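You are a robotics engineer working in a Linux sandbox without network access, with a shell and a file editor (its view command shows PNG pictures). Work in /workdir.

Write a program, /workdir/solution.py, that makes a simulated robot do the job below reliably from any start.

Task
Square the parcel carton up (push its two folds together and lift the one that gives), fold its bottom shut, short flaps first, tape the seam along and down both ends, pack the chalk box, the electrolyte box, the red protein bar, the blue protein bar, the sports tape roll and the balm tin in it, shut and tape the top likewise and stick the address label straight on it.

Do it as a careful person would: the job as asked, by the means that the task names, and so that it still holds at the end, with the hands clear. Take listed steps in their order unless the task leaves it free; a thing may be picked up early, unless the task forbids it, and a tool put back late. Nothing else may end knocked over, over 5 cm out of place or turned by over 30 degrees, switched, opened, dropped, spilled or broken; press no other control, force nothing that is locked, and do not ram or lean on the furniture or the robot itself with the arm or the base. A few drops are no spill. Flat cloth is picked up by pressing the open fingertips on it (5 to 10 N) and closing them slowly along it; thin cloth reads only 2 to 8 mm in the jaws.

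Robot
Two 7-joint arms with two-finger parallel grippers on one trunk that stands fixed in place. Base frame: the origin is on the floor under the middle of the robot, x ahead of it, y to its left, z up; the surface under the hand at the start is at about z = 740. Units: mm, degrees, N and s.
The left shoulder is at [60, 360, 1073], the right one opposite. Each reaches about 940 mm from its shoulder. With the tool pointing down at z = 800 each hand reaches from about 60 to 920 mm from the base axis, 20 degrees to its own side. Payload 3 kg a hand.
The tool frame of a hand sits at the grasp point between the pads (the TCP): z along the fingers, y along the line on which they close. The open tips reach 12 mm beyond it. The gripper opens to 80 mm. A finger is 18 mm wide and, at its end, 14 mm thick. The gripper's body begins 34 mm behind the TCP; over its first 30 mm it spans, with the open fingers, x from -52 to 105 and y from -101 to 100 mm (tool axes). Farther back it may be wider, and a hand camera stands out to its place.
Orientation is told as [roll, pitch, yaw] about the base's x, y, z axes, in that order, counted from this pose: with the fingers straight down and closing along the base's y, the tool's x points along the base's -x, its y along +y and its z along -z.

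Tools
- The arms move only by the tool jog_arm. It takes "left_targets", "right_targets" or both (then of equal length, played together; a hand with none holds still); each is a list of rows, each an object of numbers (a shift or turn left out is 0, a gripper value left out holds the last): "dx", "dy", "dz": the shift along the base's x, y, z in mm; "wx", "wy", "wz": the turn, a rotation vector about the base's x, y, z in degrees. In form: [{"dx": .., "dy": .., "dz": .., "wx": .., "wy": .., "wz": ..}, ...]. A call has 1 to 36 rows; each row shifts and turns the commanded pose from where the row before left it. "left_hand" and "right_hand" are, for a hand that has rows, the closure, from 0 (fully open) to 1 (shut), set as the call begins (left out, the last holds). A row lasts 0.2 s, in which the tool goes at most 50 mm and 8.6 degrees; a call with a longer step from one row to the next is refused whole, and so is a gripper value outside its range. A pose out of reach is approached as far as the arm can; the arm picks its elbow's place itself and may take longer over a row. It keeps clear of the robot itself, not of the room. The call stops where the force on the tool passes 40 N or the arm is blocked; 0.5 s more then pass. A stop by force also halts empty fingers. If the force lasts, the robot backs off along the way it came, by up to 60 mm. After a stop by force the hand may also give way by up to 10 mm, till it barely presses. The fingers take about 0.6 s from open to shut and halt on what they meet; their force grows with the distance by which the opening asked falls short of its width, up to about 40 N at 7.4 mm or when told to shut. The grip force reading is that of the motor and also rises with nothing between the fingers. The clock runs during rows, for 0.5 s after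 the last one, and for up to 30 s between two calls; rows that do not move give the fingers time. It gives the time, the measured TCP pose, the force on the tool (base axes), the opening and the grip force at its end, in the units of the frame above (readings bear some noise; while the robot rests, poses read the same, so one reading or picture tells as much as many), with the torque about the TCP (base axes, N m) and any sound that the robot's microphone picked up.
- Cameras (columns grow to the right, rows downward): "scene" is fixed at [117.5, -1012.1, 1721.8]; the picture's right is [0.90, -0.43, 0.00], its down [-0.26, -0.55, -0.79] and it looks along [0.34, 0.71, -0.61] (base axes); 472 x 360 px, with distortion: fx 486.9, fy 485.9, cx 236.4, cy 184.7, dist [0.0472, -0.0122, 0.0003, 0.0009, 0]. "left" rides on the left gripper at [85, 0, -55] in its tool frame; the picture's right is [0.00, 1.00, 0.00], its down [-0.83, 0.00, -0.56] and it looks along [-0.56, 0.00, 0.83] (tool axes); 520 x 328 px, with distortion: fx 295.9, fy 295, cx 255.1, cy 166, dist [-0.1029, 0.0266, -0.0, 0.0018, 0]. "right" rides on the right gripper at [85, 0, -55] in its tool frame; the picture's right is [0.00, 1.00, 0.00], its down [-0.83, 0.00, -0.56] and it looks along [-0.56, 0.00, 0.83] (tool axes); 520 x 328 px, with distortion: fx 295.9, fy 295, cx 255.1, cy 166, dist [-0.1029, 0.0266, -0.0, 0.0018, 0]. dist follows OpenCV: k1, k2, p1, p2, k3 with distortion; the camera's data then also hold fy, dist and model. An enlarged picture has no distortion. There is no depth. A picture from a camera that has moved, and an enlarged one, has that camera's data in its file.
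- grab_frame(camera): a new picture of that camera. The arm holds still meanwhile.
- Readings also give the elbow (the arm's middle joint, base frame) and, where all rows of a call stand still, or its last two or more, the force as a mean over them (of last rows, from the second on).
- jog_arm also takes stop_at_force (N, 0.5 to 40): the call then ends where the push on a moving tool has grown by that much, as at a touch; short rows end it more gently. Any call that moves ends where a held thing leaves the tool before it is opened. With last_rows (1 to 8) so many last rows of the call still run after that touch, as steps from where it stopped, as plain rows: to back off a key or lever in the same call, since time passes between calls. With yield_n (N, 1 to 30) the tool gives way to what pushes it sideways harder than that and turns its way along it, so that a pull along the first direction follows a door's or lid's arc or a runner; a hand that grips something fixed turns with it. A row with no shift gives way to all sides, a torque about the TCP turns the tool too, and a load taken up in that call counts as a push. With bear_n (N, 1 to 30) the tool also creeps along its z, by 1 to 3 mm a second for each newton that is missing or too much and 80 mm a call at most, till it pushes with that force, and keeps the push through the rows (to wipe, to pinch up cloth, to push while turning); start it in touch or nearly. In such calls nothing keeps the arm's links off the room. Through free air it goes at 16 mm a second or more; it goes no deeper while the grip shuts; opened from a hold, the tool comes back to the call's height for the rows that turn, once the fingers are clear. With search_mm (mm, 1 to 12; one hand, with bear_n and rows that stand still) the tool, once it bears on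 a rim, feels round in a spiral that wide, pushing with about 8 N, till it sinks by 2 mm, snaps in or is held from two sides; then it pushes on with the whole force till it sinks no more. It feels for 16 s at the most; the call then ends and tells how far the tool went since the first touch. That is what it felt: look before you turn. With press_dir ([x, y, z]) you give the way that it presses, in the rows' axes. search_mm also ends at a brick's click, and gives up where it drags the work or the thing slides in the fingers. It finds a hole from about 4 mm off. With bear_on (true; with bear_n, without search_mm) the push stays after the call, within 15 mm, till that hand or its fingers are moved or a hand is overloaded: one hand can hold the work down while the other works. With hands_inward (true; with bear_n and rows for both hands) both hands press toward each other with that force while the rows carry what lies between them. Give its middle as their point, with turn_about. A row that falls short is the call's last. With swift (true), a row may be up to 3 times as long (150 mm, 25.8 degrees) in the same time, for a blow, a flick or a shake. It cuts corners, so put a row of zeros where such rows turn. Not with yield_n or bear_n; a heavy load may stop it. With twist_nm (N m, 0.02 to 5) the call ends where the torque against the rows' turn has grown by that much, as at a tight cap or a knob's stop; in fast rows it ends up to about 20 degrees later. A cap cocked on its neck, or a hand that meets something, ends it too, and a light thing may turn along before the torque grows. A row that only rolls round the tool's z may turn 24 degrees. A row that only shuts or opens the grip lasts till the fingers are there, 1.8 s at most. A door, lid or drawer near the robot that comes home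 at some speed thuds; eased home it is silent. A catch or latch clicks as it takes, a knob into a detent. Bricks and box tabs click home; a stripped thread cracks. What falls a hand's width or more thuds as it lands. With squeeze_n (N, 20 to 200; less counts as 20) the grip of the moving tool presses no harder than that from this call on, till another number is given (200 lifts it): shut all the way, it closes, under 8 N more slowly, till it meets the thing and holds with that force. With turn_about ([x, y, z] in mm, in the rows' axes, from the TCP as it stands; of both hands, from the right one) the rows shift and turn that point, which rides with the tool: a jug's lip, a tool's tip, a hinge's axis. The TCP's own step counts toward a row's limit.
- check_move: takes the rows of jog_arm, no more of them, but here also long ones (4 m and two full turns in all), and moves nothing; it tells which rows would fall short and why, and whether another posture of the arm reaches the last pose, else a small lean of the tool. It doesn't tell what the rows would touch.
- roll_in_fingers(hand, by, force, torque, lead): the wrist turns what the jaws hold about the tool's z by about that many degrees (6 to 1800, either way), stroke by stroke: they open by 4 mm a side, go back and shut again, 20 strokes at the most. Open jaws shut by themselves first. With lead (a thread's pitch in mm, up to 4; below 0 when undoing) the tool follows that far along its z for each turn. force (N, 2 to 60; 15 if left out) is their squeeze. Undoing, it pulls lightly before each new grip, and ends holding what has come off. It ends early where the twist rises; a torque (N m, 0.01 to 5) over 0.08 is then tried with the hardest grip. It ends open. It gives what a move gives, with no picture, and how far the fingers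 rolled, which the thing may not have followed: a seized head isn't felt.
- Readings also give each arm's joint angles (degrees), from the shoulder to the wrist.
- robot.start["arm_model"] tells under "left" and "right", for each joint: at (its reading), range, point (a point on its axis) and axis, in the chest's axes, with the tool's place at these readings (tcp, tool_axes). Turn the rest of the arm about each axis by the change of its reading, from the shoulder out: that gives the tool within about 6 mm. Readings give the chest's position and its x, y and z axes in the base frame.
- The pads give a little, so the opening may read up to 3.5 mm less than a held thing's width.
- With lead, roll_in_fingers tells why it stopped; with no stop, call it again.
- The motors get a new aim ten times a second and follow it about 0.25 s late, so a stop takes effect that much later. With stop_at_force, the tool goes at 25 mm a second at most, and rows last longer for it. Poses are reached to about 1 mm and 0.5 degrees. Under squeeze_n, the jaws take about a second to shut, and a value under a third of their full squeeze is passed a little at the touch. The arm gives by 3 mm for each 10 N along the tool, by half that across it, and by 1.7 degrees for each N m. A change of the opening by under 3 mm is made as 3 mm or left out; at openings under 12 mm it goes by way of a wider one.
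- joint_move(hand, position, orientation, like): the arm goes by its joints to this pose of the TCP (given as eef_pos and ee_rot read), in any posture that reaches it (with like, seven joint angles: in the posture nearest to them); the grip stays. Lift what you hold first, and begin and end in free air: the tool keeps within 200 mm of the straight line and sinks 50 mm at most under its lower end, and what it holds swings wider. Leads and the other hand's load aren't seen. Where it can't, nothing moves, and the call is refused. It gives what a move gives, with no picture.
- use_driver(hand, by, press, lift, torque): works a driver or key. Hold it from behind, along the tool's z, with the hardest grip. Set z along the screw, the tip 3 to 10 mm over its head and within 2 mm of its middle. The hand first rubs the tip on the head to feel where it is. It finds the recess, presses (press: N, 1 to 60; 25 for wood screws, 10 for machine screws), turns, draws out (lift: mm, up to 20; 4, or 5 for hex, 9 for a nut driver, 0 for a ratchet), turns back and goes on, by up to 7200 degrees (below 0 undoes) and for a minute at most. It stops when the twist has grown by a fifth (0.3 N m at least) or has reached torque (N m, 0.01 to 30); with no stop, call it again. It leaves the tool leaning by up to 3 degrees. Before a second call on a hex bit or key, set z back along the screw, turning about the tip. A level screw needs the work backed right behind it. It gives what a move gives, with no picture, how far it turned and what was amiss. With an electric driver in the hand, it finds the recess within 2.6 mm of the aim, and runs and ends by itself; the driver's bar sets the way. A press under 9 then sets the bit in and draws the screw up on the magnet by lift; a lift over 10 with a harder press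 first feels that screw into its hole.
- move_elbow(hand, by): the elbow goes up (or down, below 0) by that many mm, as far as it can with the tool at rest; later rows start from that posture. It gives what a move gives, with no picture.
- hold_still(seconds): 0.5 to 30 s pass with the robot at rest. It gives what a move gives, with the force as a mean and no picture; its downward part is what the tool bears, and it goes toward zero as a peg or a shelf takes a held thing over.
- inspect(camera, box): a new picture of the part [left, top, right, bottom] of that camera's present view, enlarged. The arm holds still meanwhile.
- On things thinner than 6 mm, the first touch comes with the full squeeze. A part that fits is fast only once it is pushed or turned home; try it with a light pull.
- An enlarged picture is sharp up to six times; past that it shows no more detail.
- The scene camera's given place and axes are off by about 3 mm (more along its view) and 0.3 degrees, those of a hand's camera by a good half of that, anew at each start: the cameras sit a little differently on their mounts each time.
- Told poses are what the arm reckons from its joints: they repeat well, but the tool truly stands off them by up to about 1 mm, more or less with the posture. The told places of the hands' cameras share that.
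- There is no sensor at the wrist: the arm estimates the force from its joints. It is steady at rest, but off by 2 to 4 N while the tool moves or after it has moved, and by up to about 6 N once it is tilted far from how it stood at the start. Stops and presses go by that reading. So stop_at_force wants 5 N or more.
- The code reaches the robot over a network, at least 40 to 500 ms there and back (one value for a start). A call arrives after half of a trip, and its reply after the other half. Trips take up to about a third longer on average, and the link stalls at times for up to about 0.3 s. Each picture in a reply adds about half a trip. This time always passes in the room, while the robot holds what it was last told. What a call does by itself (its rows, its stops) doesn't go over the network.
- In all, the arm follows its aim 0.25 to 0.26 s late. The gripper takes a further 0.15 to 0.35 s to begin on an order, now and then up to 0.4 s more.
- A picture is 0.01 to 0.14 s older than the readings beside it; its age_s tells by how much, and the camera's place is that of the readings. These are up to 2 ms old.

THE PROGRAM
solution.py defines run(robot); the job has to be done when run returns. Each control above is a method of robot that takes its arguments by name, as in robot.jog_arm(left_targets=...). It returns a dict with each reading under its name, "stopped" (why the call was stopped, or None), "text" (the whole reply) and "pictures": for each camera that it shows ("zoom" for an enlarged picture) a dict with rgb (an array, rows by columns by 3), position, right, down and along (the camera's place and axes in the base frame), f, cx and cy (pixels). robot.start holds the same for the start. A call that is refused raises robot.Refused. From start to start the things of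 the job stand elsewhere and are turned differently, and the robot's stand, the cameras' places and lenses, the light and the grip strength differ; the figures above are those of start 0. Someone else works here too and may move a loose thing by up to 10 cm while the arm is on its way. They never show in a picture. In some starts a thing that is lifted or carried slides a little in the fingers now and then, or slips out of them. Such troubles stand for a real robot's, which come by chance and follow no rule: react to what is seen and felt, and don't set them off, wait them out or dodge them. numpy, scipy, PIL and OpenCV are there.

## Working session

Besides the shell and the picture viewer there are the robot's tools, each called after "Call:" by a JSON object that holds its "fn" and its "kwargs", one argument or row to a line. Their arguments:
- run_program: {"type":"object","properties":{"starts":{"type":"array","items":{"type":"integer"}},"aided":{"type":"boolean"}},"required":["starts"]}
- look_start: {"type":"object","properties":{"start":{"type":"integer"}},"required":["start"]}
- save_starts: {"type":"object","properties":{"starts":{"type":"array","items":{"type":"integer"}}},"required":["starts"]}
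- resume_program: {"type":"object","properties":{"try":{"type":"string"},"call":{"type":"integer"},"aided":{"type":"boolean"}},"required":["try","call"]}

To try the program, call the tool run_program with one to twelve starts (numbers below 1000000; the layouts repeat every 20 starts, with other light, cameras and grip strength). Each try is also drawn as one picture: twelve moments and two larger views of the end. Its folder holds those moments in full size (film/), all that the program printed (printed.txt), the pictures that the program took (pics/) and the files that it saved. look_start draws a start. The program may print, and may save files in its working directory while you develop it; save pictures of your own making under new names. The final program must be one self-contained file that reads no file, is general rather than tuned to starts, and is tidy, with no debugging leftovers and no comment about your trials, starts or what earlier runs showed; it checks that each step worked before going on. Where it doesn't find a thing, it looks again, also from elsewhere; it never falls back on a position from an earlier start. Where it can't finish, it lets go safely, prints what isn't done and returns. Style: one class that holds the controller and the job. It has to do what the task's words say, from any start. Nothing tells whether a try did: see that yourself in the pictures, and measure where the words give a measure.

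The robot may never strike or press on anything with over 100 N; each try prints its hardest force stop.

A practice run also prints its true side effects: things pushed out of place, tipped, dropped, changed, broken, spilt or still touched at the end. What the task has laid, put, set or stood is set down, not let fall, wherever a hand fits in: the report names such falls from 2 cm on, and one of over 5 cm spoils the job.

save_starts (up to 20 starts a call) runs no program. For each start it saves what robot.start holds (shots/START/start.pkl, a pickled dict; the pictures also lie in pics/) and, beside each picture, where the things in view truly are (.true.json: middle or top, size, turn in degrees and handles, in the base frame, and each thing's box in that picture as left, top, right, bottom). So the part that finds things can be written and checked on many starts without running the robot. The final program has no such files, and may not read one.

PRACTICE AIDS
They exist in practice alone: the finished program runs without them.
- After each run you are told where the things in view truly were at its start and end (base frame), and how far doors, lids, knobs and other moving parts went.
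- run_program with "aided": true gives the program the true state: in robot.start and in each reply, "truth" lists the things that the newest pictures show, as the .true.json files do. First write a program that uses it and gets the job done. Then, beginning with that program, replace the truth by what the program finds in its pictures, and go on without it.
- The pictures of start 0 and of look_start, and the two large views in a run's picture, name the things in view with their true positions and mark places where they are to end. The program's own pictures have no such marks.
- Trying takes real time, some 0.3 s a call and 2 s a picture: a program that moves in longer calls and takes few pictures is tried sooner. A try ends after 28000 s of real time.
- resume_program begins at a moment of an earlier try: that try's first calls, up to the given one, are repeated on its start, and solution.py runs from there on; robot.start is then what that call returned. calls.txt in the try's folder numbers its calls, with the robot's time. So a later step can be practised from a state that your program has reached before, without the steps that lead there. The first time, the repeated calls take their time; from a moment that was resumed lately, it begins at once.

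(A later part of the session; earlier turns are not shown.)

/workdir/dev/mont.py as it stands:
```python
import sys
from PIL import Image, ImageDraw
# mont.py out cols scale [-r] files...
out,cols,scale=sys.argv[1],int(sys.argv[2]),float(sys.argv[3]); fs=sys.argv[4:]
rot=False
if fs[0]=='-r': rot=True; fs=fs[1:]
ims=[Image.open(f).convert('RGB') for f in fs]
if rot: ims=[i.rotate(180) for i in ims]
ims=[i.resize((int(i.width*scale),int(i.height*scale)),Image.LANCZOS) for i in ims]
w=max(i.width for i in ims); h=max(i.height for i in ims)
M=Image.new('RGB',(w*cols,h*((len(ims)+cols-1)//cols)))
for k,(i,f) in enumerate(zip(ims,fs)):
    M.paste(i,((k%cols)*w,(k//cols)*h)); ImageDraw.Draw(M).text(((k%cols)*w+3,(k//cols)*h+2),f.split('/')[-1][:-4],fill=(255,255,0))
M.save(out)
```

Call:
{"fn": "run_program", "kwargs": {
  "starts": [190,192,193,195,205,208,199,200,201,203,207,209],
  "aided": true
}}

```text
start 190: the program ran to its end; ended at 1467 s after 731 calls; force stops 0; side effects: none; picture: runs/099_start190/film.png
truly, at the start (base frame, mm): parcel carton middle [588.0, 15.0, 742.0], turned -90.0 degrees; chalk box middle [784.0, 39.0, 757.0], turned 159.0 degrees; parcel carton inside top [543.0, 15.0, 828.0], turned -90.0 degrees; electrolyte box middle [683.0, 218.0, 753.0], turned -129.0 degrees; red protein bar middle [449.0, 349.0, 749.0], turned 103.0 degrees; blue protein bar middle [548.0, 220.0, 749.0], turned -94.0 degrees; sports tape roll middle [573.0, 413.0, 752.0], turned -169.0 degrees; balm tin middle [742.0, 323.0, 751.0], turned -67.0 degrees; address label middle [663.0, -515.0, 815.0], turned -90.0 degrees; parcel carton back bottom flap middle [494.0, -155.0, 752.0], turned to 0.0 degrees (shut 90.0, open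 0.0); parcel carton back wall middle [588.0, -155.0, 752.0], turned to 178.0 degrees (shut 90.0, open 0.0); parcel carton right bottom flap middle [498.0, -190.0, 745.0], turned to -0.0 degrees (shut 90.0, open 0.0); parcel carton right wall middle [588.0, -190.0, 745.0], turned to 2.0 degrees (shut 90.0, open 0.0); parcel carton front bottom flap middle [494.0, 15.0, 742.0], turned to 0.0 degrees (shut 90.0, open 0.0); parcel carton back top flap middle [682.0, -155.0, 752.0], turned to 0.0 degrees (shut 90.0, open 0.0); parcel carton left bottom flap middle [498.0, 50.0, 749.0], turned to 0.0 degrees (shut 90.0, open 0.0)
truly, at the end (base frame, mm): parcel carton middle [600.0, -8.0, 792.0], turned -62.0 degrees; address label middle [485.0, -68.0, 845.0], turned 27.0 degrees
truly, parts that move: parcel carton back bottom flap turns from 90 (shut) to 0 (open) degrees: 0 at the start, -2 to 90.3 on the way, 90 at the end; parcel carton back wall turns from 90 (shut) to 0 (open) degrees: 178 at the start, 46.6 to 178 on the way, 90.1 at the end; parcel carton right bottom flap turns from 90 (shut) to 0 (open) degrees: -0 at the start, -0.5 to 119.5 on the way, 89.7 at the end; parcel carton right wall turns from 90 (shut) to 0 (open) degrees: 2 at the start, 2 to 133.4 on the way, 89.9 at the end; parcel carton front bottom flap turns from 90 (shut) to 0 (open) degrees: 0 at the start, -2.1 to 90.3 on the way, 90 at the end; parcel carton back top flap turns from 90 (shut) to 0 (open) degrees: 0 at the start, -2.8 to 90.3 on the way, 90.2 at the end; parcel carton left bottom flap turns from 90 (shut) to 0 (open) degrees: 0 at the start, -0.4 to 120.2 on the way, 89.7 at the end; parcel carton left top flap turns from 90 (shut) to 0 (open) degrees: 0 at the start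, 0 to 120.2 on the way, 89.9 at the end
The parcel is packed, taped and labelled.

start 192: the program ran to its end; ended at 1184 s after 660 calls; force stops 0; side effects: none; picture: runs/099_start192/film.png
truly, at the start (base frame, mm): parcel carton middle [588.0, 37.0, 742.0], turned -81.0 degrees; chalk box middle [737.0, 275.0, 757.0], turned -23.0 degrees; parcel carton inside top [544.0, 30.0, 828.0], turned -81.0 degrees; electrolyte box middle [505.0, 341.0, 753.0], turned -173.0 degrees; red protein bar middle [508.0, 217.0, 749.0], turned 21.0 degrees; blue protein bar middle [616.0, 245.0, 749.0], turned -115.0 degrees; sports tape roll middle [565.0, 428.0, 752.0], turned -73.0 degrees; balm tin middle [877.0, 270.0, 751.0], turned 40.0 degrees; address label middle [777.0, -461.0, 815.0], turned -122.0 degrees; parcel carton back wall middle [616.0, -131.0, 752.0], turned to 178.0 degrees (shut 90.0, open 0.0); parcel carton right wall middle [622.0, -165.0, 745.0], turned to 2.0 degrees (shut 90.0, open 0.0); parcel carton back bottom flap middle [523.0, -146.0, 752.0], turned to 0.0 degrees (shut 90.0, open 0.0); parcel carton right bottom flap middle [533.0, -180.0, 745.0], turned to -0.0 degrees (shut 90.0, open 0.0); parcel carton back top flap middle [708.0, -115.0, 752.0], turned to 0.0 degrees (shut 90.0, open 0.0); red tape gun middle [682.0, -299.0, 769.0], turned 4.0 degrees; parcel carton front bottom flap middle [495.0, 22.0, 742.0], turned to 0.0 degrees (shut 90.0, open 0.0)
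truly, at the end (base frame, mm): parcel carton middle [658.0, 20.0, 792.0], turned -62.0 degrees; address label middle [544.0, -45.0, 845.0], turned 28.0 degrees
truly, parts that move: parcel carton back wall turns from 90 (shut) to 0 (open) degrees: 178 at the start, 46.4 to 178 on the way, 90.1 at the end; parcel carton right wall turns from 90 (shut) to 0 (open) degrees: 2 at the start, 2 to 133.6 on the way, 89.9 at the end; parcel carton back bottom flap turns from 90 (shut) to 0 (open) degrees: 0 at the start, -2.4 to 90.3 on the way, 90 at the end; parcel carton right bottom flap turns from 90 (shut) to 0 (open) degrees: -0 at the start, -0.4 to 119.4 on the way, 89.7 at the end; parcel carton back top flap turns from 90 (shut) to 0 (open) degrees: 0 at the start, -3.4 to 90.3 on the way, 90.2 at the end; parcel carton front bottom flap turns from 90 (shut) to 0 (open) degrees: 0 at the start, -1.9 to 90.3 on the way, 90 at the end; parcel carton left wall turns from 90 (shut) to 0 (open) degrees: 2 at the start, 2 to 133.6 on the way, 89.9 at the end; parcel carton front top flap turns from 90 (shut) to 0 (open) degrees: 0 at the start, -2.4 to 90.3 on the way, 90.2 at the end
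The parcel is packed, taped and labelled.

start 193: the program ran to its end; ended at 1508 s after 727 calls; force stops 0; side effects: none; picture: runs/099_start193/film.png
truly, at the start (base frame, mm): chalk box middle [428.0, 339.0, 757.0], turned 5.0 degrees; parcel carton inside top [347.0, 55.0, 828.0], turned -85.0 degrees; electrolyte box middle [609.0, -71.0, 753.0], turned 123.0 degrees; red protein bar middle [468.0, 274.0, 749.0], turned 178.0 degrees; blue protein bar middle [556.0, 387.0, 749.0], turned 158.0 degrees; sports tape roll middle [416.0, 454.0, 752.0], turned 99.0 degrees; balm tin middle [301.0, 271.0, 751.0], turned -42.0 degrees; address label middle [549.0, -471.0, 815.0], turned -87.0 degrees; parcel carton back wall middle [407.0, -110.0, 752.0], turned to 178.0 degrees (shut 90.0, open 0.0); parcel carton back top flap middle [500.0, -102.0, 752.0], turned to 0.0 degrees (shut 90.0, open 0.0); parcel carton back bottom flap middle [313.0, -119.0, 752.0], turned to 0.0 degrees (shut 90.0, open 0.0); parcel carton right wall middle [410.0, -146.0, 745.0], turned to 2.0 degrees (shut 90.0, open 0.0); parcel carton left wall middle [388.0, 94.0, 749.0], turned to 2.0 degrees (shut 90.0, open 0.0); parcel carton front top flap middle [485.0, 67.0, 742.0], turned to 0.0 degrees (shut 90.0, open 0.0); parcel carton right top flap middle [500.0, -137.0, 745.0], turned to -0.0 degrees (shut 90.0, open 0.0); parcel carton left top flap middle [477.0, 102.0, 749.0], turned to 0.0 degrees (shut 90.0, open 0.0)
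truly, at the end (base frame, mm): parcel carton middle [559.0, 0.0, 792.0], turned -62.0 degrees; address label middle [448.0, -63.0, 845.0], turned 28.0 degrees
truly, parts that move: parcel carton back wall turns from 90 (shut) to 0 (open) degrees: 178 at the start, 47.2 to 178 on the way, 90.1 at the end; parcel carton back top flap turns from 90 (shut) to 0 (open) degrees: 0 at the start, -2.5 to 90.3 on the way, 90.2 at the end; parcel carton back bottom flap turns from 90 (shut) to 0 (open) degrees: 0 at the start, -2.5 to 90.3 on the way, 90 at the end; parcel carton right wall turns from 90 (shut) to 0 (open) degrees: 2 at the start, 2 to 132.8 on the way, 89.9 at the end; parcel carton left wall turns from 90 (shut) to 0 (open) degrees: 2 at the start, 2 to 132.8 on the way, 89.9 at the end; parcel carton front top flap turns from 90 (shut) to 0 (open) degrees: 0 at the start, -1.9 to 90.3 on the way, 90.2 at the end; parcel carton right top flap turns from 90 (shut) to 0 (open) degrees: -0 at the start, -0 to 119.4 on the way, 89.9 at the end; parcel carton left top flap turns from 90 (shut) to 0 (open) degrees: 0 at the start, 0 to 120.2 on the way, 89.9 at the end
The parcel is packed, taped and labelled.

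start 195: the program ran to its end; ended at 834 s after 463 calls; force stops 0; side effects: none; picture: runs/099_start195/film.png
truly, at the start (base frame, mm): parcel carton middle [551.0, -26.0, 742.0], turned -58.0 degrees; chalk box middle [803.0, 107.0, 757.0], turned -80.0 degrees; parcel carton inside top [513.0, -50.0, 828.0], turned -58.0 degrees; electrolyte box middle [591.0, 251.0, 753.0], turned 12.0 degrees; red protein bar middle [687.0, 169.0, 749.0], turned -88.0 degrees; blue protein bar middle [665.0, 428.0, 749.0], turned -173.0 degrees; sports tape roll middle [441.0, 266.0, 752.0], turned 55.0 degrees; balm tin middle [491.0, 371.0, 751.0], turned 150.0 degrees; address label middle [545.0, -510.0, 815.0], turned -111.0 degrees; parcel carton back bottom flap middle [561.0, -220.0, 752.0], turned to 0.0 degrees (shut 90.0, open 0.0); parcel carton front bottom flap middle [472.0, -76.0, 742.0], turned to 0.0 degrees (shut 90.0, open 0.0); parcel carton left bottom flap middle [456.0, -44.0, 749.0], turned to 0.0 degrees (shut 90.0, open 0.0); parcel carton right bottom flap middle [583.0, -248.0, 745.0], turned to -0.0 degrees (shut 90.0, open 0.0); parcel carton back wall middle [641.0, -171.0, 752.0], turned to 178.0 degrees (shut 90.0, open 0.0); parcel carton left wall middle [533.0, 3.0, 749.0], turned to 2.0 degrees (shut 90.0, open 0.0); parcel carton back top flap middle [720.0, -122.0, 752.0], turned to 0.0 degrees (shut 90.0, open 0.0)
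truly, at the end (base frame, mm): parcel carton middle [613.0, 25.0, 792.0], turned -54.0 degrees; chalk box middle [580.0, 1.0, 761.0], turned 37.0 degrees; parcel carton inside top [543.0, -27.0, 748.0], turned -54.0 degrees; electrolyte box middle [512.0, -48.0, 757.0], turned -143.0 degrees; red protein bar middle [649.0, 61.0, 749.0], turned -143.0 degrees; blue protein bar middle [665.0, 428.0, 749.0], turned -173.0 degrees; sports tape roll middle [441.0, 266.0, 752.0], turned 55.0 degrees; balm tin middle [491.0, 371.0, 751.0], turned 150.0 degrees; address label middle [545.0, -510.0, 815.0], turned -111.0 degrees; parcel carton left top flap middle [470.0, 71.0, 882.0], turned to -0.0 degrees (shut 90.0, open 0.0); parcel carton back top flap middle [474.0, -78.0, 886.0], turned to 1.2 degrees (shut 90.0, open 0.0)
truly, parts that move: parcel carton back bottom flap turns from 90 (shut) to 0 (open) degrees: 0 at the start, -2.4 to 90.3 on the way, 90.2 at the end; parcel carton front bottom flap turns from 90 (shut) to 0 (open) degrees: 0 at the start, -1.7 to 90.3 on the way, 90.2 at the end; parcel carton left bottom flap turns from 90 (shut) to 0 (open) degrees: 0 at the start, -0.3 to 120.1 on the way, 89.9 at the end; parcel carton right bottom flap turns from 90 (shut) to 0 (open) degrees: -0 at the start, -0.4 to 118.6 on the way, 89.9 at the end; parcel carton back wall turns from 90 (shut) to 0 (open) degrees: 178 at the start, 46.5 to 178 on the way, 90.1 at the end; parcel carton left wall turns from 90 (shut) to 0 (open) degrees: 2 at the start, 2 to 90 on the way, 89.9 at the end; parcel carton back top flap turns from 90 (shut) to 0 (open) degrees: 0 at the start, -0.3 to 1.6 on the way, 1.2 at the end; parcel carton left top flap turns from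 90 (shut) to 0 (open) degrees: 0 at the start, 0 to 0 on the way, -0 at the end
Trouble in trying to pack the red protein bar: stopped (left hand): the held thing left the tool; the commanded pose is now the measured one
Trouble in trying to pack the red protein bar: the hand has no room at the red protein bar
Trouble in trying to pack the red protein bar: the hand has no room at the red protein bar
Trouble in trying to pack the red protein bar: the hand has no room at the red protein bar
Not done: pack the red protein bar, pack the blue protein bar, pack the sports tape roll, pack the balm tin, fold the top shut, tape the top, take the label, stick the label on, put the tape gun back.

start 205: the program ran to its end; ended at 1255 s after 690 calls; force stops 0; side effects: none; picture: runs/099_start205/film.png
truly, at the start (base frame, mm): parcel carton middle [620.0, 30.0, 742.0], turned -96.0 degrees; chalk box middle [808.0, 212.0, 757.0], turned 80.0 degrees; parcel carton inside top [575.0, 35.0, 828.0], turned -96.0 degrees; electrolyte box middle [538.0, 422.0, 753.0], turned -69.0 degrees; red protein bar middle [535.0, 228.0, 749.0], turned 115.0 degrees; blue protein bar middle [708.0, 267.0, 749.0], turned -101.0 degrees; sports tape roll middle [645.0, 424.0, 752.0], turned -83.0 degrees; balm tin middle [727.0, 390.0, 751.0], turned 159.0 degrees; address label middle [633.0, -514.0, 815.0], turned -107.0 degrees; parcel carton back top flap middle [695.0, -149.0, 752.0], turned to 0.0 degrees (shut 90.0, open 0.0); parcel carton back wall middle [602.0, -139.0, 752.0], turned to 178.0 degrees (shut 90.0, open 0.0); parcel carton right top flap middle [687.0, -184.0, 745.0], turned to -0.0 degrees (shut 90.0, open 0.0); parcel carton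 right wall middle [598.0, -174.0, 745.0], turned to 2.0 degrees (shut 90.0, open 0.0); parcel carton front top flap middle [713.0, 20.0, 742.0], turned to 0.0 degrees (shut 90.0, open 0.0); parcel carton back bottom flap middle [508.0, -129.0, 752.0], turned to 0.0 degrees (shut 90.0, open 0.0); parcel carton right bottom flap middle [508.0, -164.0, 745.0], turned to -0.0 degrees (shut 90.0, open 0.0)
truly, at the end (base frame, mm): parcel carton middle [653.0, -4.0, 792.0], turned -63.0 degrees; address label middle [535.0, -65.0, 845.0], turned 26.0 degrees
truly, parts that move: parcel carton back top flap turns from 90 (shut) to 0 (open) degrees: 0 at the start, -2.4 to 90.3 on the way, 90.2 at the end; parcel carton back wall turns from 90 (shut) to 0 (open) degrees: 178 at the start, 46.5 to 178 on the way, 90.1 at the end; parcel carton right top flap turns from 90 (shut) to 0 (open) degrees: -0 at the start, -0 to 119.8 on the way, 89.9 at the end; parcel carton right wall turns from 90 (shut) to 0 (open) degrees: 2 at the start, 2 to 133.5 on the way, 89.9 at the end; parcel carton front top flap turns from 90 (shut) to 0 (open) degrees: 0 at the start, -1.8 to 90.3 on the way, 90.2 at the end; parcel carton back bottom flap turns from 90 (shut) to 0 (open) degrees: 0 at the start, -1.8 to 90.3 on the way, 90 at the end; parcel carton right bottom flap turns from 90 (shut) to 0 (open) degrees: -0 at the start, -0 to 119.4 on the way, 89.7 at the end; parcel carton left wall turns from 90 (shut) to 0 (open) degrees: 2 at the start, 2 to 133.5 on the way, 89.9 at the end
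The parcel is packed, taped and labelled.

start 208: the program ran to its end; ended at 1475 s after 761 calls; force stops 0; side effects: none; picture: runs/099_start208/film.png
truly, at the start (base frame, mm): parcel carton middle [661.0, 30.0, 742.0], turned -117.0 degrees; chalk box middle [561.0, 460.0, 757.0], turned -175.0 degrees; parcel carton inside top [621.0, 50.0, 828.0], turned -117.0 degrees; electrolyte box middle [722.0, 309.0, 753.0], turned 175.0 degrees; red protein bar middle [549.0, 341.0, 749.0], turned 23.0 degrees; blue protein bar middle [822.0, 171.0, 749.0], turned -81.0 degrees; sports tape roll middle [732.0, 475.0, 752.0], turned 108.0 degrees; balm tin middle [500.0, 251.0, 751.0], turned -15.0 degrees; address label middle [794.0, -465.0, 815.0], turned -93.0 degrees; parcel carton back bottom flap middle [500.0, -79.0, 752.0], turned to 0.0 degrees (shut 90.0, open 0.0); parcel carton right bottom flap middle [488.0, -112.0, 745.0], turned to -0.0 degrees (shut 90.0, open 0.0); parcel carton back wall middle [584.0, -121.0, 752.0], turned to 178.0 degrees (shut 90.0, open 0.0); parcel carton right wall middle [568.0, -153.0, 745.0], turned to 2.0 degrees (shut 90.0, open 0.0); parcel carton left bottom flap middle [597.0, 102.0, 749.0], turned to 0.0 degrees (shut 90.0, open 0.0); parcel carton front bottom flap middle [577.0, 73.0, 742.0], turned to 0.0 degrees (shut 90.0, open 0.0); parcel carton back top flap middle [667.0, -164.0, 752.0], turned to 0.0 degrees (shut 90.0, open 0.0)
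truly, at the end (base frame, mm): parcel carton middle [665.0, -7.0, 792.0], turned -63.0 degrees; address label middle [548.0, -67.0, 845.0], turned 26.0 degrees
truly, parts that move: parcel carton back bottom flap turns from 90 (shut) to 0 (open) degrees: 0 at the start, -2.1 to 90.3 on the way, 90 at the end; parcel carton right bottom flap turns from 90 (shut) to 0 (open) degrees: -0 at the start, -0.1 to 119.8 on the way, 89.7 at the end; parcel carton back wall turns from 90 (shut) to 0 (open) degrees: 178 at the start, 47.6 to 178 on the way, 90.1 at the end; parcel carton right wall turns from 90 (shut) to 0 (open) degrees: 2 at the start, 2 to 132.4 on the way, 89.9 at the end; parcel carton left bottom flap turns from 90 (shut) to 0 (open) degrees: 0 at the start, 0 to 120.5 on the way, 89.7 at the end; parcel carton front bottom flap turns from 90 (shut) to 0 (open) degrees: 0 at the start, -1.7 to 90.3 on the way, 90 at the end; parcel carton back top flap turns from 90 (shut) to 0 (open) degrees: 0 at the start, -1.9 to 90.3 on the way, 90.2 at the end; parcel carton left wall turns from 90 (shut) to 0 (open) degrees: 2 at the start, 2 to 132.4 on the way, 89.9 at the end
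Trouble in trying to pack the red protein bar: stopped in row 7 (left hand): the held thing left the tool; the commanded pose is now the measured one
Trouble in trying to pack the sports tape roll: stopped in row 7 (left hand): the held thing left the tool; the commanded pose is now the measured one
Trouble in trying to pack the sports tape roll: stopped in row 7 (left hand): the held thing left the tool; the commanded pose is now the measured one
The parcel is packed, taped and labelled.

start 199: the program ran to its end; ended at 1550 s after 865 calls; force stops 0; side effects: none; picture: runs/099_start199/film.png
truly, at the start (base frame, mm): parcel carton middle [531.0, 112.0, 742.0], turned -79.0 degrees; chalk box middle [749.0, 205.0, 757.0], turned -147.0 degrees; parcel carton inside top [488.0, 103.0, 828.0], turned -79.0 degrees; electrolyte box middle [423.0, 409.0, 753.0], turned 93.0 degrees; red protein bar middle [402.0, 268.0, 749.0], turned -124.0 degrees; blue protein bar middle [639.0, 383.0, 749.0], turned -178.0 degrees; sports tape roll middle [336.0, 393.0, 752.0], turned -133.0 degrees; balm tin middle [533.0, 442.0, 751.0], turned 87.0 degrees; address label middle [655.0, -490.0, 815.0], turned -85.0 degrees; parcel carton back top flap middle [657.0, -36.0, 752.0], turned to 0.0 degrees (shut 90.0, open 0.0); leaflet middle [839.0, -98.0, 873.0], turned -92.0 degrees; parcel carton back wall middle [565.0, -55.0, 752.0], turned to 178.0 degrees (shut 90.0, open 0.0); parcel carton right wall middle [572.0, -89.0, 745.0], turned to 2.0 degrees (shut 90.0, open 0.0); parcel carton front top flap middle [623.0, 130.0, 742.0], turned to 0.0 degrees (shut 90.0, open 0.0); parcel carton left top flap middle [612.0, 164.0, 749.0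], turned to 0.0 degrees (shut 90.0, open 0.0); parcel carton left wall middle [524.0, 146.0, 749.0], turned to 2.0 degrees (shut 90.0, open 0.0)
truly, at the end (base frame, mm): parcel carton middle [567.0, 5.0, 792.0], turned -62.0 degrees; address label middle [454.0, -59.0, 845.0], turned 29.0 degrees
truly, parts that move: parcel carton back top flap turns from 90 (shut) to 0 (open) degrees: 0 at the start, -2.6 to 90.3 on the way, 90.2 at the end; parcel carton back wall turns from 90 (shut) to 0 (open) degrees: 178 at the start, 46.7 to 178 on the way, 90.1 at the end; parcel carton right wall turns from 90 (shut) to 0 (open) degrees: 2 at the start, 2 to 133.3 on the way, 89.9 at the end; parcel carton front top flap turns from 90 (shut) to 0 (open) degrees: 0 at the start, -1.5 to 90.3 on the way, 90.2 at the end; parcel carton left top flap turns from 90 (shut) to 0 (open) degrees: 0 at the start, -0.4 to 120.3 on the way, 89.9 at the end; parcel carton left wall turns from 90 (shut) to 0 (open) degrees: 2 at the start, 2 to 133.3 on the way, 89.9 at the end; parcel carton left bottom flap turns from 90 (shut) to 0 (open) degrees: 0 at the start, -0.2 to 120.1 on the way, 89.7 at the end; parcel carton front bottom flap turns from 90 (shut) to 0 (open) degrees: 0 at the start, -1.7 to 90.3 on the way, 90 at the end
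Trouble in trying to pack the balm tin: stopped in row 4 (left hand): the held thing left the tool; the commanded pose is now the measured one
Trouble in trying to tape the top: stopped (right hand): the held thing left the tool; the commanded pose is now the measured one
Trouble in trying to put the tape gun back: the tape gun is not to be found
Trouble in trying to put the tape gun back: the tape gun is not to be found
Trouble in trying to put the tape gun back: the tape gun is not to be found
Trouble in trying to put the tape gun back: the tape gun is not to be found
Not done: put the tape gun back.

start 200: the program ran to its end; ended at 1522 s after 713 calls; force stops 0; side effects: none; picture: runs/099_start200/film.png
truly, at the start (base frame, mm): parcel carton middle [511.0, 104.0, 742.0], turned -73.0 degrees; chalk box middle [691.0, 191.0, 757.0], turned -91.0 degrees; parcel carton inside top [469.0, 90.0, 828.0], turned -73.0 degrees; electrolyte box middle [543.0, 334.0, 753.0], turned 51.0 degrees; red protein bar middle [706.0, 300.0, 749.0], turned -167.0 degrees; blue protein bar middle [786.0, 417.0, 749.0], turned -5.0 degrees; sports tape roll middle [580.0, 469.0, 752.0], turned 17.0 degrees; balm tin middle [642.0, 392.0, 751.0], turned 94.0 degrees; address label middle [665.0, -468.0, 815.0], turned -75.0 degrees; parcel carton back top flap middle [651.0, -31.0, 752.0], turned to 0.0 degrees (shut 90.0, open 0.0); parcel carton back wall middle [562.0, -59.0, 752.0], turned to 178.0 degrees (shut 90.0, open 0.0); parcel carton right top flap middle [658.0, -66.0, 745.0], turned to -0.0 degrees (shut 90.0, open 0.0); parcel carton right wall middle [572.0, -92.0, 745.0], turned to 2.0 degrees (shut 90.0, open 0.0); parcel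 carton left wall middle [501.0, 137.0, 749.0], turned to 2.0 degrees (shut 90.0, open 0.0); parcel carton left top flap middle [587.0, 164.0, 749.0], turned to 0.0 degrees (shut 90.0, open 0.0); parcel carton left bottom flap middle [415.0, 110.0, 749.0], turned to 0.0 degrees (shut 90.0, open 0.0)
truly, at the end (base frame, mm): parcel carton middle [614.0, 52.0, 792.0], turned -62.0 degrees; address label middle [498.0, -9.0, 845.0], turned 26.0 degrees; parcel carton left top flap middle [501.0, 81.0, 839.0], turned to 89.9 degrees (shut 90.0, open 0.0)
truly, parts that move: parcel carton back top flap turns from 90 (shut) to 0 (open) degrees: 0 at the start, -2.7 to 90.3 on the way, 90.2 at the end; parcel carton back wall turns from 90 (shut) to 0 (open) degrees: 178 at the start, 46.8 to 178 on the way, 90.1 at the end; parcel carton right top flap turns from 90 (shut) to 0 (open) degrees: -0 at the start, -0 to 120.1 on the way, 89.9 at the end; parcel carton right wall turns from 90 (shut) to 0 (open) degrees: 2 at the start, 2 to 133.2 on the way, 89.9 at the end; parcel carton left wall turns from 90 (shut) to 0 (open) degrees: 2 at the start, 2 to 133.2 on the way, 89.9 at the end; parcel carton left top flap turns from 90 (shut) to 0 (open) degrees: 0 at the start, 0 to 120.4 on the way, 89.9 at the end; parcel carton left bottom flap turns from 90 (shut) to 0 (open) degrees: 0 at the start, -0.5 to 120.2 on the way, 89.7 at the end; parcel carton right bottom flap turns from 90 (shut) to 0 (open) degrees: -0 at the start, -0.4 to 119.4 on the way, 89.7 at the end
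The parcel is packed, taped and labelled.

start 201: the program ran to its end; ended at 1307 s after 713 calls; force stops 0; side effects: none; picture: runs/099_start201/film.png
truly, at the start (base frame, mm): parcel carton middle [546.0, 3.0, 742.0], turned -90.0 degrees; chalk box middle [511.0, 180.0, 757.0], turned -9.0 degrees; parcel carton inside top [501.0, 3.0, 828.0], turned -90.0 degrees; electrolyte box middle [708.0, 193.0, 753.0], turned 92.0 degrees; red protein bar middle [404.0, 189.0, 749.0], turned 68.0 degrees; blue protein bar middle [753.0, 55.0, 749.0], turned 24.0 degrees; sports tape roll middle [513.0, 303.0, 752.0], turned 113.0 degrees; balm tin middle [510.0, 398.0, 751.0], turned 117.0 degrees; address label middle [661.0, -542.0, 815.0], turned -101.0 degrees; parcel carton back top flap middle [639.0, -167.0, 752.0], turned to 0.0 degrees (shut 90.0, open 0.0); parcel carton back wall middle [545.0, -167.0, 752.0], turned to 178.0 degrees (shut 90.0, open 0.0); red tape gun middle [530.0, -363.0, 769.0], turned -13.0 degrees; parcel carton back bottom flap middle [451.0, -166.0, 752.0], turned to 0.0 degrees (shut 90.0, open 0.0); parcel carton front top flap middle [639.0, 3.0, 742.0], turned to 0.0 degrees (shut 90.0, open 0.0); parcel carton left top flap middle [636.0, 38.0, 749.0], turned to 0.0 degrees (shut 90.0, open 0.0); parcel carton left wall middle [546.0, 38.0, 749.0], turned to 2.0 degrees (shut 90.0, open 0.0)
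truly, at the end (base frame, mm): parcel carton middle [601.0, -13.0, 792.0], turned -62.0 degrees; address label middle [484.0, -73.0, 845.0], turned 26.0 degrees
truly, parts that move: parcel carton back top flap turns from 90 (shut) to 0 (open) degrees: 0 at the start, -2.8 to 90.3 on the way, 90.2 at the end; parcel carton back wall turns from 90 (shut) to 0 (open) degrees: 178 at the start, 47 to 178 on the way, 90.1 at the end; parcel carton back bottom flap turns from 90 (shut) to 0 (open) degrees: 0 at the start, -2.4 to 90.3 on the way, 90 at the end; parcel carton front top flap turns from 90 (shut) to 0 (open) degrees: 0 at the start, -1.5 to 90.3 on the way, 90.2 at the end; parcel carton left top flap turns from 90 (shut) to 0 (open) degrees: 0 at the start, 0 to 120 on the way, 89.9 at the end; parcel carton left wall turns from 90 (shut) to 0 (open) degrees: 2 at the start, 2 to 132.9 on the way, 89.9 at the end; parcel carton left bottom flap turns from 90 (shut) to 0 (open) degrees: 0 at the start, 0 to 120.5 on the way, 89.7 at the end; parcel carton front bottom flap turns from 90 (shut) to 0 (open) degrees: 0 at the start, -2.5 to 90.3 on the way, 90 at the end
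The parcel is packed, taped and labelled.

start 203: the program ran to its end; ended at 1439 s after 778 calls; force stops 0; side effects: none; picture: runs/099_start203/film.png
truly, at the start (base frame, mm): parcel carton middle [602.0, 20.0, 742.0], turned -81.0 degrees; chalk box middle [758.0, 235.0, 757.0], turned 157.0 degrees; parcel carton inside top [558.0, 13.0, 828.0], turned -81.0 degrees; electrolyte box middle [404.0, 171.0, 753.0], turned -87.0 degrees; red protein bar middle [363.0, 53.0, 749.0], turned -101.0 degrees; blue protein bar middle [512.0, 212.0, 749.0], turned 79.0 degrees; sports tape roll middle [477.0, 374.0, 752.0], turned 87.0 degrees; balm tin middle [560.0, 391.0, 751.0], turned 105.0 degrees; address label middle [640.0, -514.0, 815.0], turned -85.0 degrees; parcel carton back bottom flap middle [535.0, -162.0, 752.0], turned to 0.0 degrees (shut 90.0, open 0.0); parcel carton back wall middle [628.0, -148.0, 752.0], turned to 178.0 degrees (shut 90.0, open 0.0); parcel carton right bottom flap middle [544.0, -196.0, 745.0], turned to -0.0 degrees (shut 90.0, open 0.0); parcel carton back top flap middle [721.0, -134.0, 752.0], turned to 0.0 degrees (shut 90.0, open 0.0); parcel carton front bottom flap middle [509.0, 6.0, 742.0], turned to 0.0 degrees (shut 90.0, open 0.0); parcel carton left bottom flap middle [508.0, 41.0, 749.0], turned to 0.0 degrees (shut 90.0, open 0.0); parcel carton left wall middle [596.0, 55.0, 749.0], turned to 2.0 degrees (shut 90.0, open 0.0)
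truly, at the end (base frame, mm): parcel carton middle [592.0, -6.0, 792.0], turned -62.0 degrees; address label middle [480.0, -69.0, 845.0], turned 29.0 degrees
truly, parts that move: parcel carton back bottom flap turns from 90 (shut) to 0 (open) degrees: 0 at the start, -2.7 to 90.3 on the way, 90 at the end; parcel carton back wall turns from 90 (shut) to 0 (open) degrees: 178 at the start, 46.7 to 178 on the way, 90.1 at the end; parcel carton right bottom flap turns from 90 (shut) to 0 (open) degrees: -0 at the start, -0.2 to 119 on the way, 89.7 at the end; parcel carton back top flap turns from 90 (shut) to 0 (open) degrees: 0 at the start, -2.9 to 90.3 on the way, 90.2 at the end; parcel carton front bottom flap turns from 90 (shut) to 0 (open) degrees: 0 at the start, -1.6 to 90.3 on the way, 90 at the end; parcel carton left bottom flap turns from 90 (shut) to 0 (open) degrees: 0 at the start, -0.3 to 120.2 on the way, 89.7 at the end; parcel carton left wall turns from 90 (shut) to 0 (open) degrees: 2 at the start, 2 to 133.3 on the way, 89.9 at the end; parcel carton left top flap turns from 90 (shut) to 0 (open) degrees: 0 at the start, 0 to 120 on the way, 89.9 at the end
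Trouble in trying to pack the red protein bar: stopped (left hand): the held thing left the tool; the commanded pose is now the measured one
The parcel is packed, taped and labelled.

start 207: the program ran to its end; ended at 1609 s after 752 calls; force stops 0; side effects: none; picture: runs/099_start207/film.png
truly, at the start (base frame, mm): parcel carton middle [456.0, 113.0, 742.0], turned -87.0 degrees; chalk box middle [623.0, 224.0, 757.0], turned 122.0 degrees; parcel carton inside top [411.0, 110.0, 828.0], turned -87.0 degrees; electrolyte box middle [390.0, 329.0, 753.0], turned 46.0 degrees; red protein bar middle [302.0, 433.0, 749.0], turned 143.0 degrees; blue protein bar middle [395.0, 511.0, 749.0], turned -84.0 degrees; sports tape roll middle [633.0, 379.0, 752.0], turned -94.0 degrees; balm tin middle [520.0, 412.0, 751.0], turned -19.0 degrees; address label middle [458.0, -406.0, 815.0], turned -94.0 degrees; parcel carton back top flap middle [558.0, -52.0, 752.0], turned to 0.0 degrees (shut 90.0, open 0.0); parcel carton back wall middle [465.0, -57.0, 752.0], turned to 178.0 degrees (shut 90.0, open 0.0); parcel carton front top flap middle [549.0, 118.0, 742.0], turned to 0.0 degrees (shut 90.0, open 0.0); parcel carton back bottom flap middle [371.0, -62.0, 752.0], turned to 0.0 degrees (shut 90.0, open 0.0); parcel carton left top flap middle [544.0, 153.0, 749.0], turned to 0.0 degrees (shut 90.0, open 0.0); parcel carton left wall middle [454.0, 148.0, 749.0], turned to 2.0 degrees (shut 90.0, open 0.0); leaflet middle [785.0, 82.0, 873.0], turned -89.0 degrees
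truly, at the end (base frame, mm): parcel carton middle [569.0, 50.0, 792.0], turned -63.0 degrees; address label middle [455.0, -9.0, 845.0], turned 25.0 degrees; parcel carton left top flap middle [456.0, 79.0, 839.0], turned to 89.9 degrees (shut 90.0, open 0.0)
truly, parts that move: parcel carton back top flap turns from 90 (shut) to 0 (open) degrees: 0 at the start, -2.6 to 90.3 on the way, 90.2 at the end; parcel carton back wall turns from 90 (shut) to 0 (open) degrees: 178 at the start, 47.2 to 178 on the way, 90.1 at the end; parcel carton front top flap turns from 90 (shut) to 0 (open) degrees: 0 at the start, -2.1 to 90.3 on the way, 90.2 at the end; parcel carton back bottom flap turns from 90 (shut) to 0 (open) degrees: 0 at the start, -2.1 to 90.3 on the way, 90 at the end; parcel carton left top flap turns from 90 (shut) to 0 (open) degrees: 0 at the start, 0 to 120.4 on the way, 89.9 at the end; parcel carton left wall turns from 90 (shut) to 0 (open) degrees: 2 at the start, 2 to 132.8 on the way, 89.9 at the end; parcel carton right wall turns from 90 (shut) to 0 (open) degrees: 2 at the start, 2 to 132.8 on the way, 89.9 at the end; parcel carton right top flap turns from 90 (shut) to 0 (open) degrees: -0 at the start, -0.1 to 119.9 on the way, 89.9 at the end
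Trouble in trying to pack the blue protein bar: the hand has no room at the blue protein bar
The parcel is packed, taped and labelled.

start 209: the program ran to its end; ended at 1584 s after 868 calls; force stops 0; side effects: none; picture: runs/099_start209/film.png
truly, at the start (base frame, mm): parcel carton middle [438.0, 115.0, 742.0], turned -90.0 degrees; chalk box middle [640.0, 169.0, 757.0], turned 108.0 degrees; parcel carton inside top [393.0, 115.0, 828.0], turned -90.0 degrees; electrolyte box middle [589.0, 455.0, 753.0], turned 145.0 degrees; red protein bar middle [308.0, 375.0, 749.0], turned 122.0 degrees; blue protein bar middle [417.0, 302.0, 749.0], turned -99.0 degrees; sports tape roll middle [390.0, 461.0, 752.0], turned 96.0 degrees; balm tin middle [529.0, 316.0, 751.0], turned -11.0 degrees; address label middle [513.0, -415.0, 815.0], turned -90.0 degrees; parcel carton back top flap middle [532.0, -55.0, 752.0], turned to 0.0 degrees (shut 90.0, open 0.0); parcel carton back wall middle [438.0, -55.0, 752.0], turned to 178.0 degrees (shut 90.0, open 0.0); parcel carton front top flap middle [532.0, 115.0, 742.0], turned to 0.0 degrees (shut 90.0, open 0.0); parcel carton left top flap middle [528.0, 150.0, 749.0], turned to 0.0 degrees (shut 90.0, open 0.0); parcel carton left wall middle [438.0, 150.0, 749.0], turned to 2.0 degrees (shut 90.0, open 0.0); parcel carton back bottom flap middle [344.0, -55.0, 752.0], turned to 0.0 degrees (shut 90.0, open 0.0); leaflet middle [807.0, 25.0, 873.0], turned -90.0 degrees
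truly, at the end (base frame, mm): parcel carton middle [553.0, 16.0, 792.0], turned -62.0 degrees; address label middle [441.0, -53.0, 845.0], turned 26.0 degrees
truly, parts that move: parcel carton back top flap turns from 90 (shut) to 0 (open) degrees: 0 at the start, -2.3 to 90.3 on the way, 90.2 at the end; parcel carton back wall turns from 90 (shut) to 0 (open) degrees: 178 at the start, 46.6 to 178 on the way, 90.1 at the end; parcel carton front top flap turns from 90 (shut) to 0 (open) degrees: 0 at the start, -1.7 to 90.3 on the way, 90.2 at the end; parcel carton left top flap turns from 90 (shut) to 0 (open) degrees: 0 at the start, 0 to 119.8 on the way, 89.9 at the end; parcel carton left wall turns from 90 (shut) to 0 (open) degrees: 2 at the start, 2 to 133.4 on the way, 89.9 at the end; parcel carton back bottom flap turns from 90 (shut) to 0 (open) degrees: 0 at the start, -2.4 to 90.3 on the way, 90 at the end; parcel carton right top flap turns from 90 (shut) to 0 (open) degrees: -0 at the start, -0 to 120.1 on the way, 89.9 at the end; parcel carton right wall turns from 90 (shut) to 0 (open) degrees: 2 at the start, 2 to 133.4 on the way, 89.9 at the end
Trouble in trying to pack the chalk box: stopped in row 3 (left hand): the held thing left the tool; the commanded pose is now the measured one
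Trouble in trying to pack the blue protein bar: stopped in row 6 (left hand): the held thing left the tool; the commanded pose is now the measured one
Trouble in trying to pack the blue protein bar: stopped (left hand): the held thing left the tool; the commanded pose is now the measured one
The parcel is packed, taped and labelled.
```

```bash
cd /workdir; cp -r src old/src18a; grep -A22 "TROUBLE seal" runs/099_start199/log.txt | cut -c1-170 | head -34; grep -B3 "TROUBLE seal" runs/099_start199/log.txt | cut -c1-150| head -3;  grep -E "see tape gun|site" runs/099_start199/log.txt | head -3 | cut -c1-120; echo; grep -A12 -m1 "TROUBLE pack" runs/099_start195/log.txt | cut -c1-170; echo; grep -B12 -m1 "TROUBLE pack" runs/099_start207/log.txt | cut -c1-130
```

```text
TROUBLE seal:1445 put_gun_away:1496 put_back:865 swing:800 _tj2:1987 Trouble('stopped (right hand): the held thing left the tool; the commanded pose is now the measured o
168 trouble #634 t1224  L [1,2,0] o66.4 m37 R [0,-2,-1] o0.0 m21 thud
     left [380, 272, 1232] [15, -46, -4, 137, 9, 81, -59]
     right [506, -337, 919] [-100, 49, 93, 153, -94, 42, -112]
169   see SHUT105 q0.97 [489, -33, 118] err -0.6 1.1 0.9 
170 tape 56 55 59 57 81 80 78 83 83 80 79 81 80 82 82 82 81 83 82 | 49 49 51 50 60 60 62 63 65 66 67 68 70 70 72 72 72 74 74 #648 t1244 [567, 6, 792] -62.0 90  L [2,0,-1]
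== take the label step 16 #648 t1244
172   see label q0.98 [657, -490, 5] err 2.4 -0.3 0.0 
173 scooped #656 t1257 [567, 6, 792] -62.0 90  L [0,-1,2] o79.6 m19 R [0,-1,-2] o36.0 m46
174 label 1 0 #658 t1260 [567, 6, 792] -62.0 90  L [1,1,1] o79.6 m19 R [1,-2,-2] o0.4 m46
175 peeled 0.00 #661 t1265 [567, 6, 792] -62.0 90  L [0,2,0] o79.6 m19 R [0,-1,-2] o0.4 m41
== stick the label on step 17 #661 t1265
      plan left room -18 [389.  62. 950.]
177   see SHUT105 q0.97 [493, -37, 119] err 2.9 -2.9 1.5 
178 over #670 t1277 [567, 6, 792] -62.0 90  L [1,2,-1] o30.4 m18 R [0,1,1] o0.4 m42
179 press #674 t1285  L [2,1,11] o30.4 m32 R [0,0,0] o0.4 m43
180   see SHUT105 q0.92 [490, -34, 118]  
181 end q0.97 s -1.8 far -44.5 turn 1.7 #693 t1328 [567, 5, 792] -62.0 90  L [1,-1,0] o49.6 m37 R [-1,0,-2] o16.4 m37
== put the tape gun back step 18 #693 t1328
      forms 0.00 0.52 0.00 0.00 ([437.0, -392.0, 767.0], 61.0, 176)
183   see tape gun q0.52 [436, -385, 62] err -0.7 6.6 0.8 FAIL
      forms 0.00 0.00 0.00 0.00 ([435.0, -391.0, 767.0], 61.0, 176)
184   see tape gun q0.00 [528, -365, 32] err 92.8 26.1 -28.5 FAIL
166 cut #623 t1202  L [0,-3,17] o66.4 m50 R [0,2,-5] o24.4 m32 snap
167 away #625 t1208  L [-1,-2,18] o66.4 m50 R [1,-1,-6] o22.0 m26
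   STOPPED #633 joint_move stopped (right hand): the held thing left the tool; the commanded pose is now the measured one
3   see tape gun q0.97 [547, -324, -4]  
12 site [490. -30.] room 23 reach 1 #10 t11  L [-1,-1,-1] o80.0 m36 R [-2,0,1] o80.0 m58
44   see tape gun q1.00 [548, -325, -4] err 2.5 1.1 0.5 

TROUBLE pack:1694 put_in:1805 swing:800 _tj2:1987 Trouble('stopped (left hand): the held thing left the tool; the commanded pose is now the measured one')
114 trouble #406 t739 [613, 25, 792] -54.0 90  L [0,0,1] o14.6 m61 R [1,0,-3] o49.0 m42 thud
     left [582, 88, 1010] [39, 12, -16, 113, 20, 59, -112]
     right [428, -324, 1230] [11, -38, -8, 132, 7, 80, -67]
115   inside red protein bar 0.0000 ('true', 5, 136, 9, 0, 180)
      forms 0.62 0.62 ([649.0, 61.0, 749.0], -143.0, 180)
116   see red protein bar q0.62 [666, 72, 38] err 17.1 10.8 1.4 FAIL
      forms 0.95 0.96 ([649.0, 61.0, 749.0], -143.0, 180)
117   see red protein bar q0.96 [646, 61, 37] err -3.2 0.4 -0.3 
118   see red protein bar q0.61 [671, 76, 37] err 21.9 15.2 0.3 FAIL
TROUBLE pack:1692 pick:1741 approach:968 Trouble('the hand has no room at the red protein bar')
119 trouble #430 t777 [613, 25, 792] -54.0 90  L [0,0,0] o58.1 m59 R [0,1,-1] o65.0 m41
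     left [573, 57, 1142] [29, 18, -2, 82, 9, 96, 27]

114   see red protein bar q0.99 [403, 389, -49] err 2.8 -2.3 0.5 
115   see red protein bar q0.93 [404, 388, -49] err 3.9 -2.9 0.7 
116 room 25 #396 t871  L [-1,1,1] o58.1 m21 R [-1,0,1] o49.0 m38
117   see OPEN105 q0.94 [503, -37, 127, 1, 1, 3, -7] err -3.1 5.4 0.6 
118 in False 1.3 #410 t904 [577, 8, 792] -54.0 90  L [0,0,0] o31.5 m31 R [0,0,0] o49.0 m38
119   inside red protein bar 0.0519 ('true', 0, -40, 39, 0, 0)
== pack the blue protein bar step 11 #416 t919
121   see blue protein bar q0.87 [393, 508, 97] err -1.5 -2.8 0.6 
122   see balm tin q0.93 [520, 411, 0]  
123   see blue protein bar q0.96 [394, 515, 97] err -1.3 4.3 0.5 
124   see blue protein bar q0.00 [350, 438, 94] err -0.4 -1.7 -1.9 FAIL
125   see blue protein bar q0.91 [350, 442, -84] err -0.0 2.4 -0.4 
TROUBLE pack:1692 pick:1741 approach:968 Trouble('the hand has no room at the blue protein bar')
```

View /workdir/runs/099_start199/film.png

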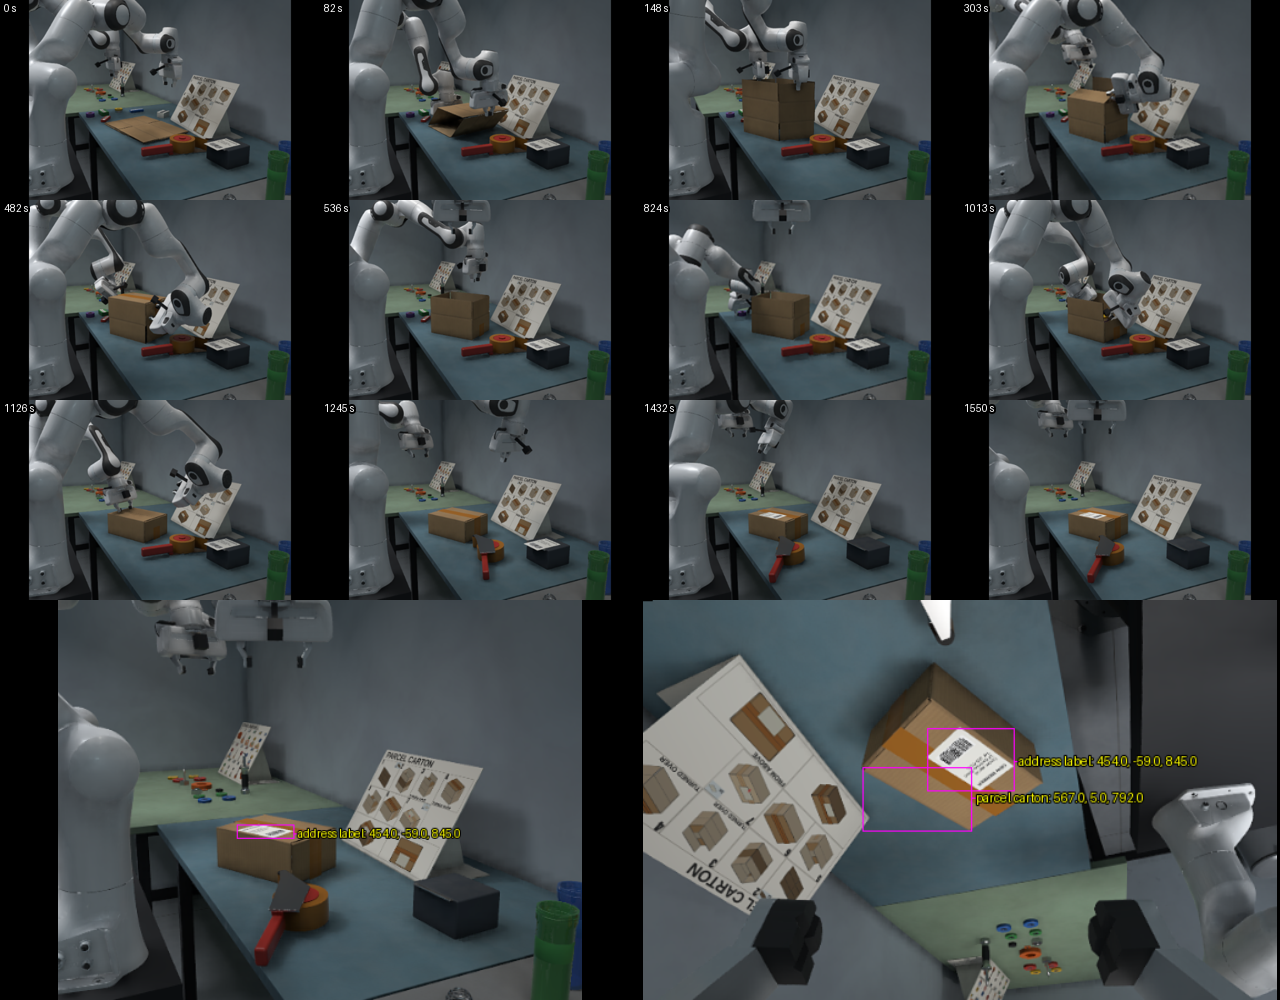

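```bash
cd /workdir && python3 dev/mont.py /tmp/m.png 3 0.8 runs/099_start199/s183_tape.png runs/099_start199/s184_tape.png runs/099_start199/s185_tape.png; grep -A1 forms runs/099_start199/log.txt | grep -v "^--" | cut -c1-110 | sed -n 5,12p; grep -l "forms .* .* .* .* (" runs/*/log.txt | wc -l; grep -h "forms [0-9.]* [0-9.]* [0-9.]* [0-9.]* (" runs/09*/log.txt | awk '{print $2,$3,$4,$5,$NF}' | grep -v "^0.00 0.00 0.00 0.00" | sort -k5 | uniq | tr '\n' ';' | cut -c1-2500
```

```text
      forms 0.00 0.00 0.00 0.00 ([435.0, -391.0, 767.0], 61.0, 176)
184   see tape gun q0.00 [528, -365, 32] err 92.8 26.1 -28.5 FAIL
      forms 0.00 0.51 0.00 0.00 ([434.0, -391.0, 767.0], 61.0, 176)
185   see tape gun q0.51 [433, -386, 61] err -1.5 4.5 0.1 FAIL
      forms 0.00 0.00 0.00 0.00 ([431.0, -390.0, 767.0], 61.0, 175)
186   see tape gun q0.00 None  FAIL
      forms 0.00 0.00 0.00 0.00
187   see tape gun q0.00 [520, -390, 18]  FAIL
13
0.97 0.01 0.39 0.38 0);0.97 0.01 0.66 0.43 0);0.97 0.04 0.62 0.33 0);0.97 0.13 0.62 0.44 0);0.98 0.00 0.63 0.42 0);0.98 0.00 0.64 0.32 0);0.98 0.01 0.64 0.40 0);0.98 0.03 0.62 0.40 0);0.98 0.04 0.58 0.30 0);0.97 0.02 0.65 0.42 1);0.98 0.03 0.62 0.33 1);0.00 0.03 0.00 0.00 174);0.00 0.12 0.00 0.00 174);0.00 0.18 0.00 0.00 174);0.00 0.19 0.00 0.00 174);0.00 0.20 0.00 0.00 174);0.00 0.21 0.00 0.00 174);0.00 0.22 0.00 0.00 174);0.00 0.25 0.00 0.00 174);0.46 0.96 0.00 0.02 174);0.51 0.00 0.00 0.28 174);0.51 0.00 0.00 0.29 174);0.00 0.04 0.00 0.00 176);0.00 0.12 0.00 0.00 176);0.00 0.37 0.00 0.00 176);0.00 0.40 0.00 0.00 176);0.00 0.43 0.00 0.00 176);0.00 0.46 0.00 0.00 176);0.00 0.48 0.00 0.00 176);0.00 0.49 0.00 0.00 176);0.00 0.51 0.00 0.00 176);0.00 0.52 0.00 0.00 176);0.00 0.75 0.18 0.00 176);0.00 0.80 0.00 0.03 176);0.47 0.29 0.00 0.00 176);0.98 0.01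 0.61 0.06 3);0.97 0.00 0.66 0.44 5);0.00 0.00 0.00 0.05 90);0.00 0.00 0.00 0.06 90);0.00 0.00 0.00 0.88 90);0.00 0.00 0.00 0.90 90);0.00 0.00 0.47 0.88 90);0.00 0.00 0.74 0.79 90);0.44 0.00 0.00 0.00 90);0.45 0.00 0.00 0.58 90);0.45 0.00 0.00 0.60 90);0.45 0.00 0.83 0.57 90);0.45 0.00 0.96 0.66 90);0.46 0.00 0.85 0.58 90);0.47 0.00 0.82 0.55 90);0.47 0.00 0.94 0.67 90);0.49 0.00 0.94 0.70 90);0.50 0.00 0.00 0.00 90);0.52 0.00 0.60 0.65 90);0.52 0.00 0.66 0.66 90);0.52 0.00 0.67 0.65 90);0.57 0.00 0.56 0.15 90);0.58 0.00 0.00 0.93 90);0.58 0.00 0.00 0.94 90);0.58 0.00 0.00 0.95 90);0.58 0.00 0.42 0.17 90);0.58 0.00 0.51 0.17 90);0.60 0.00 0.00 0.94 90);
```

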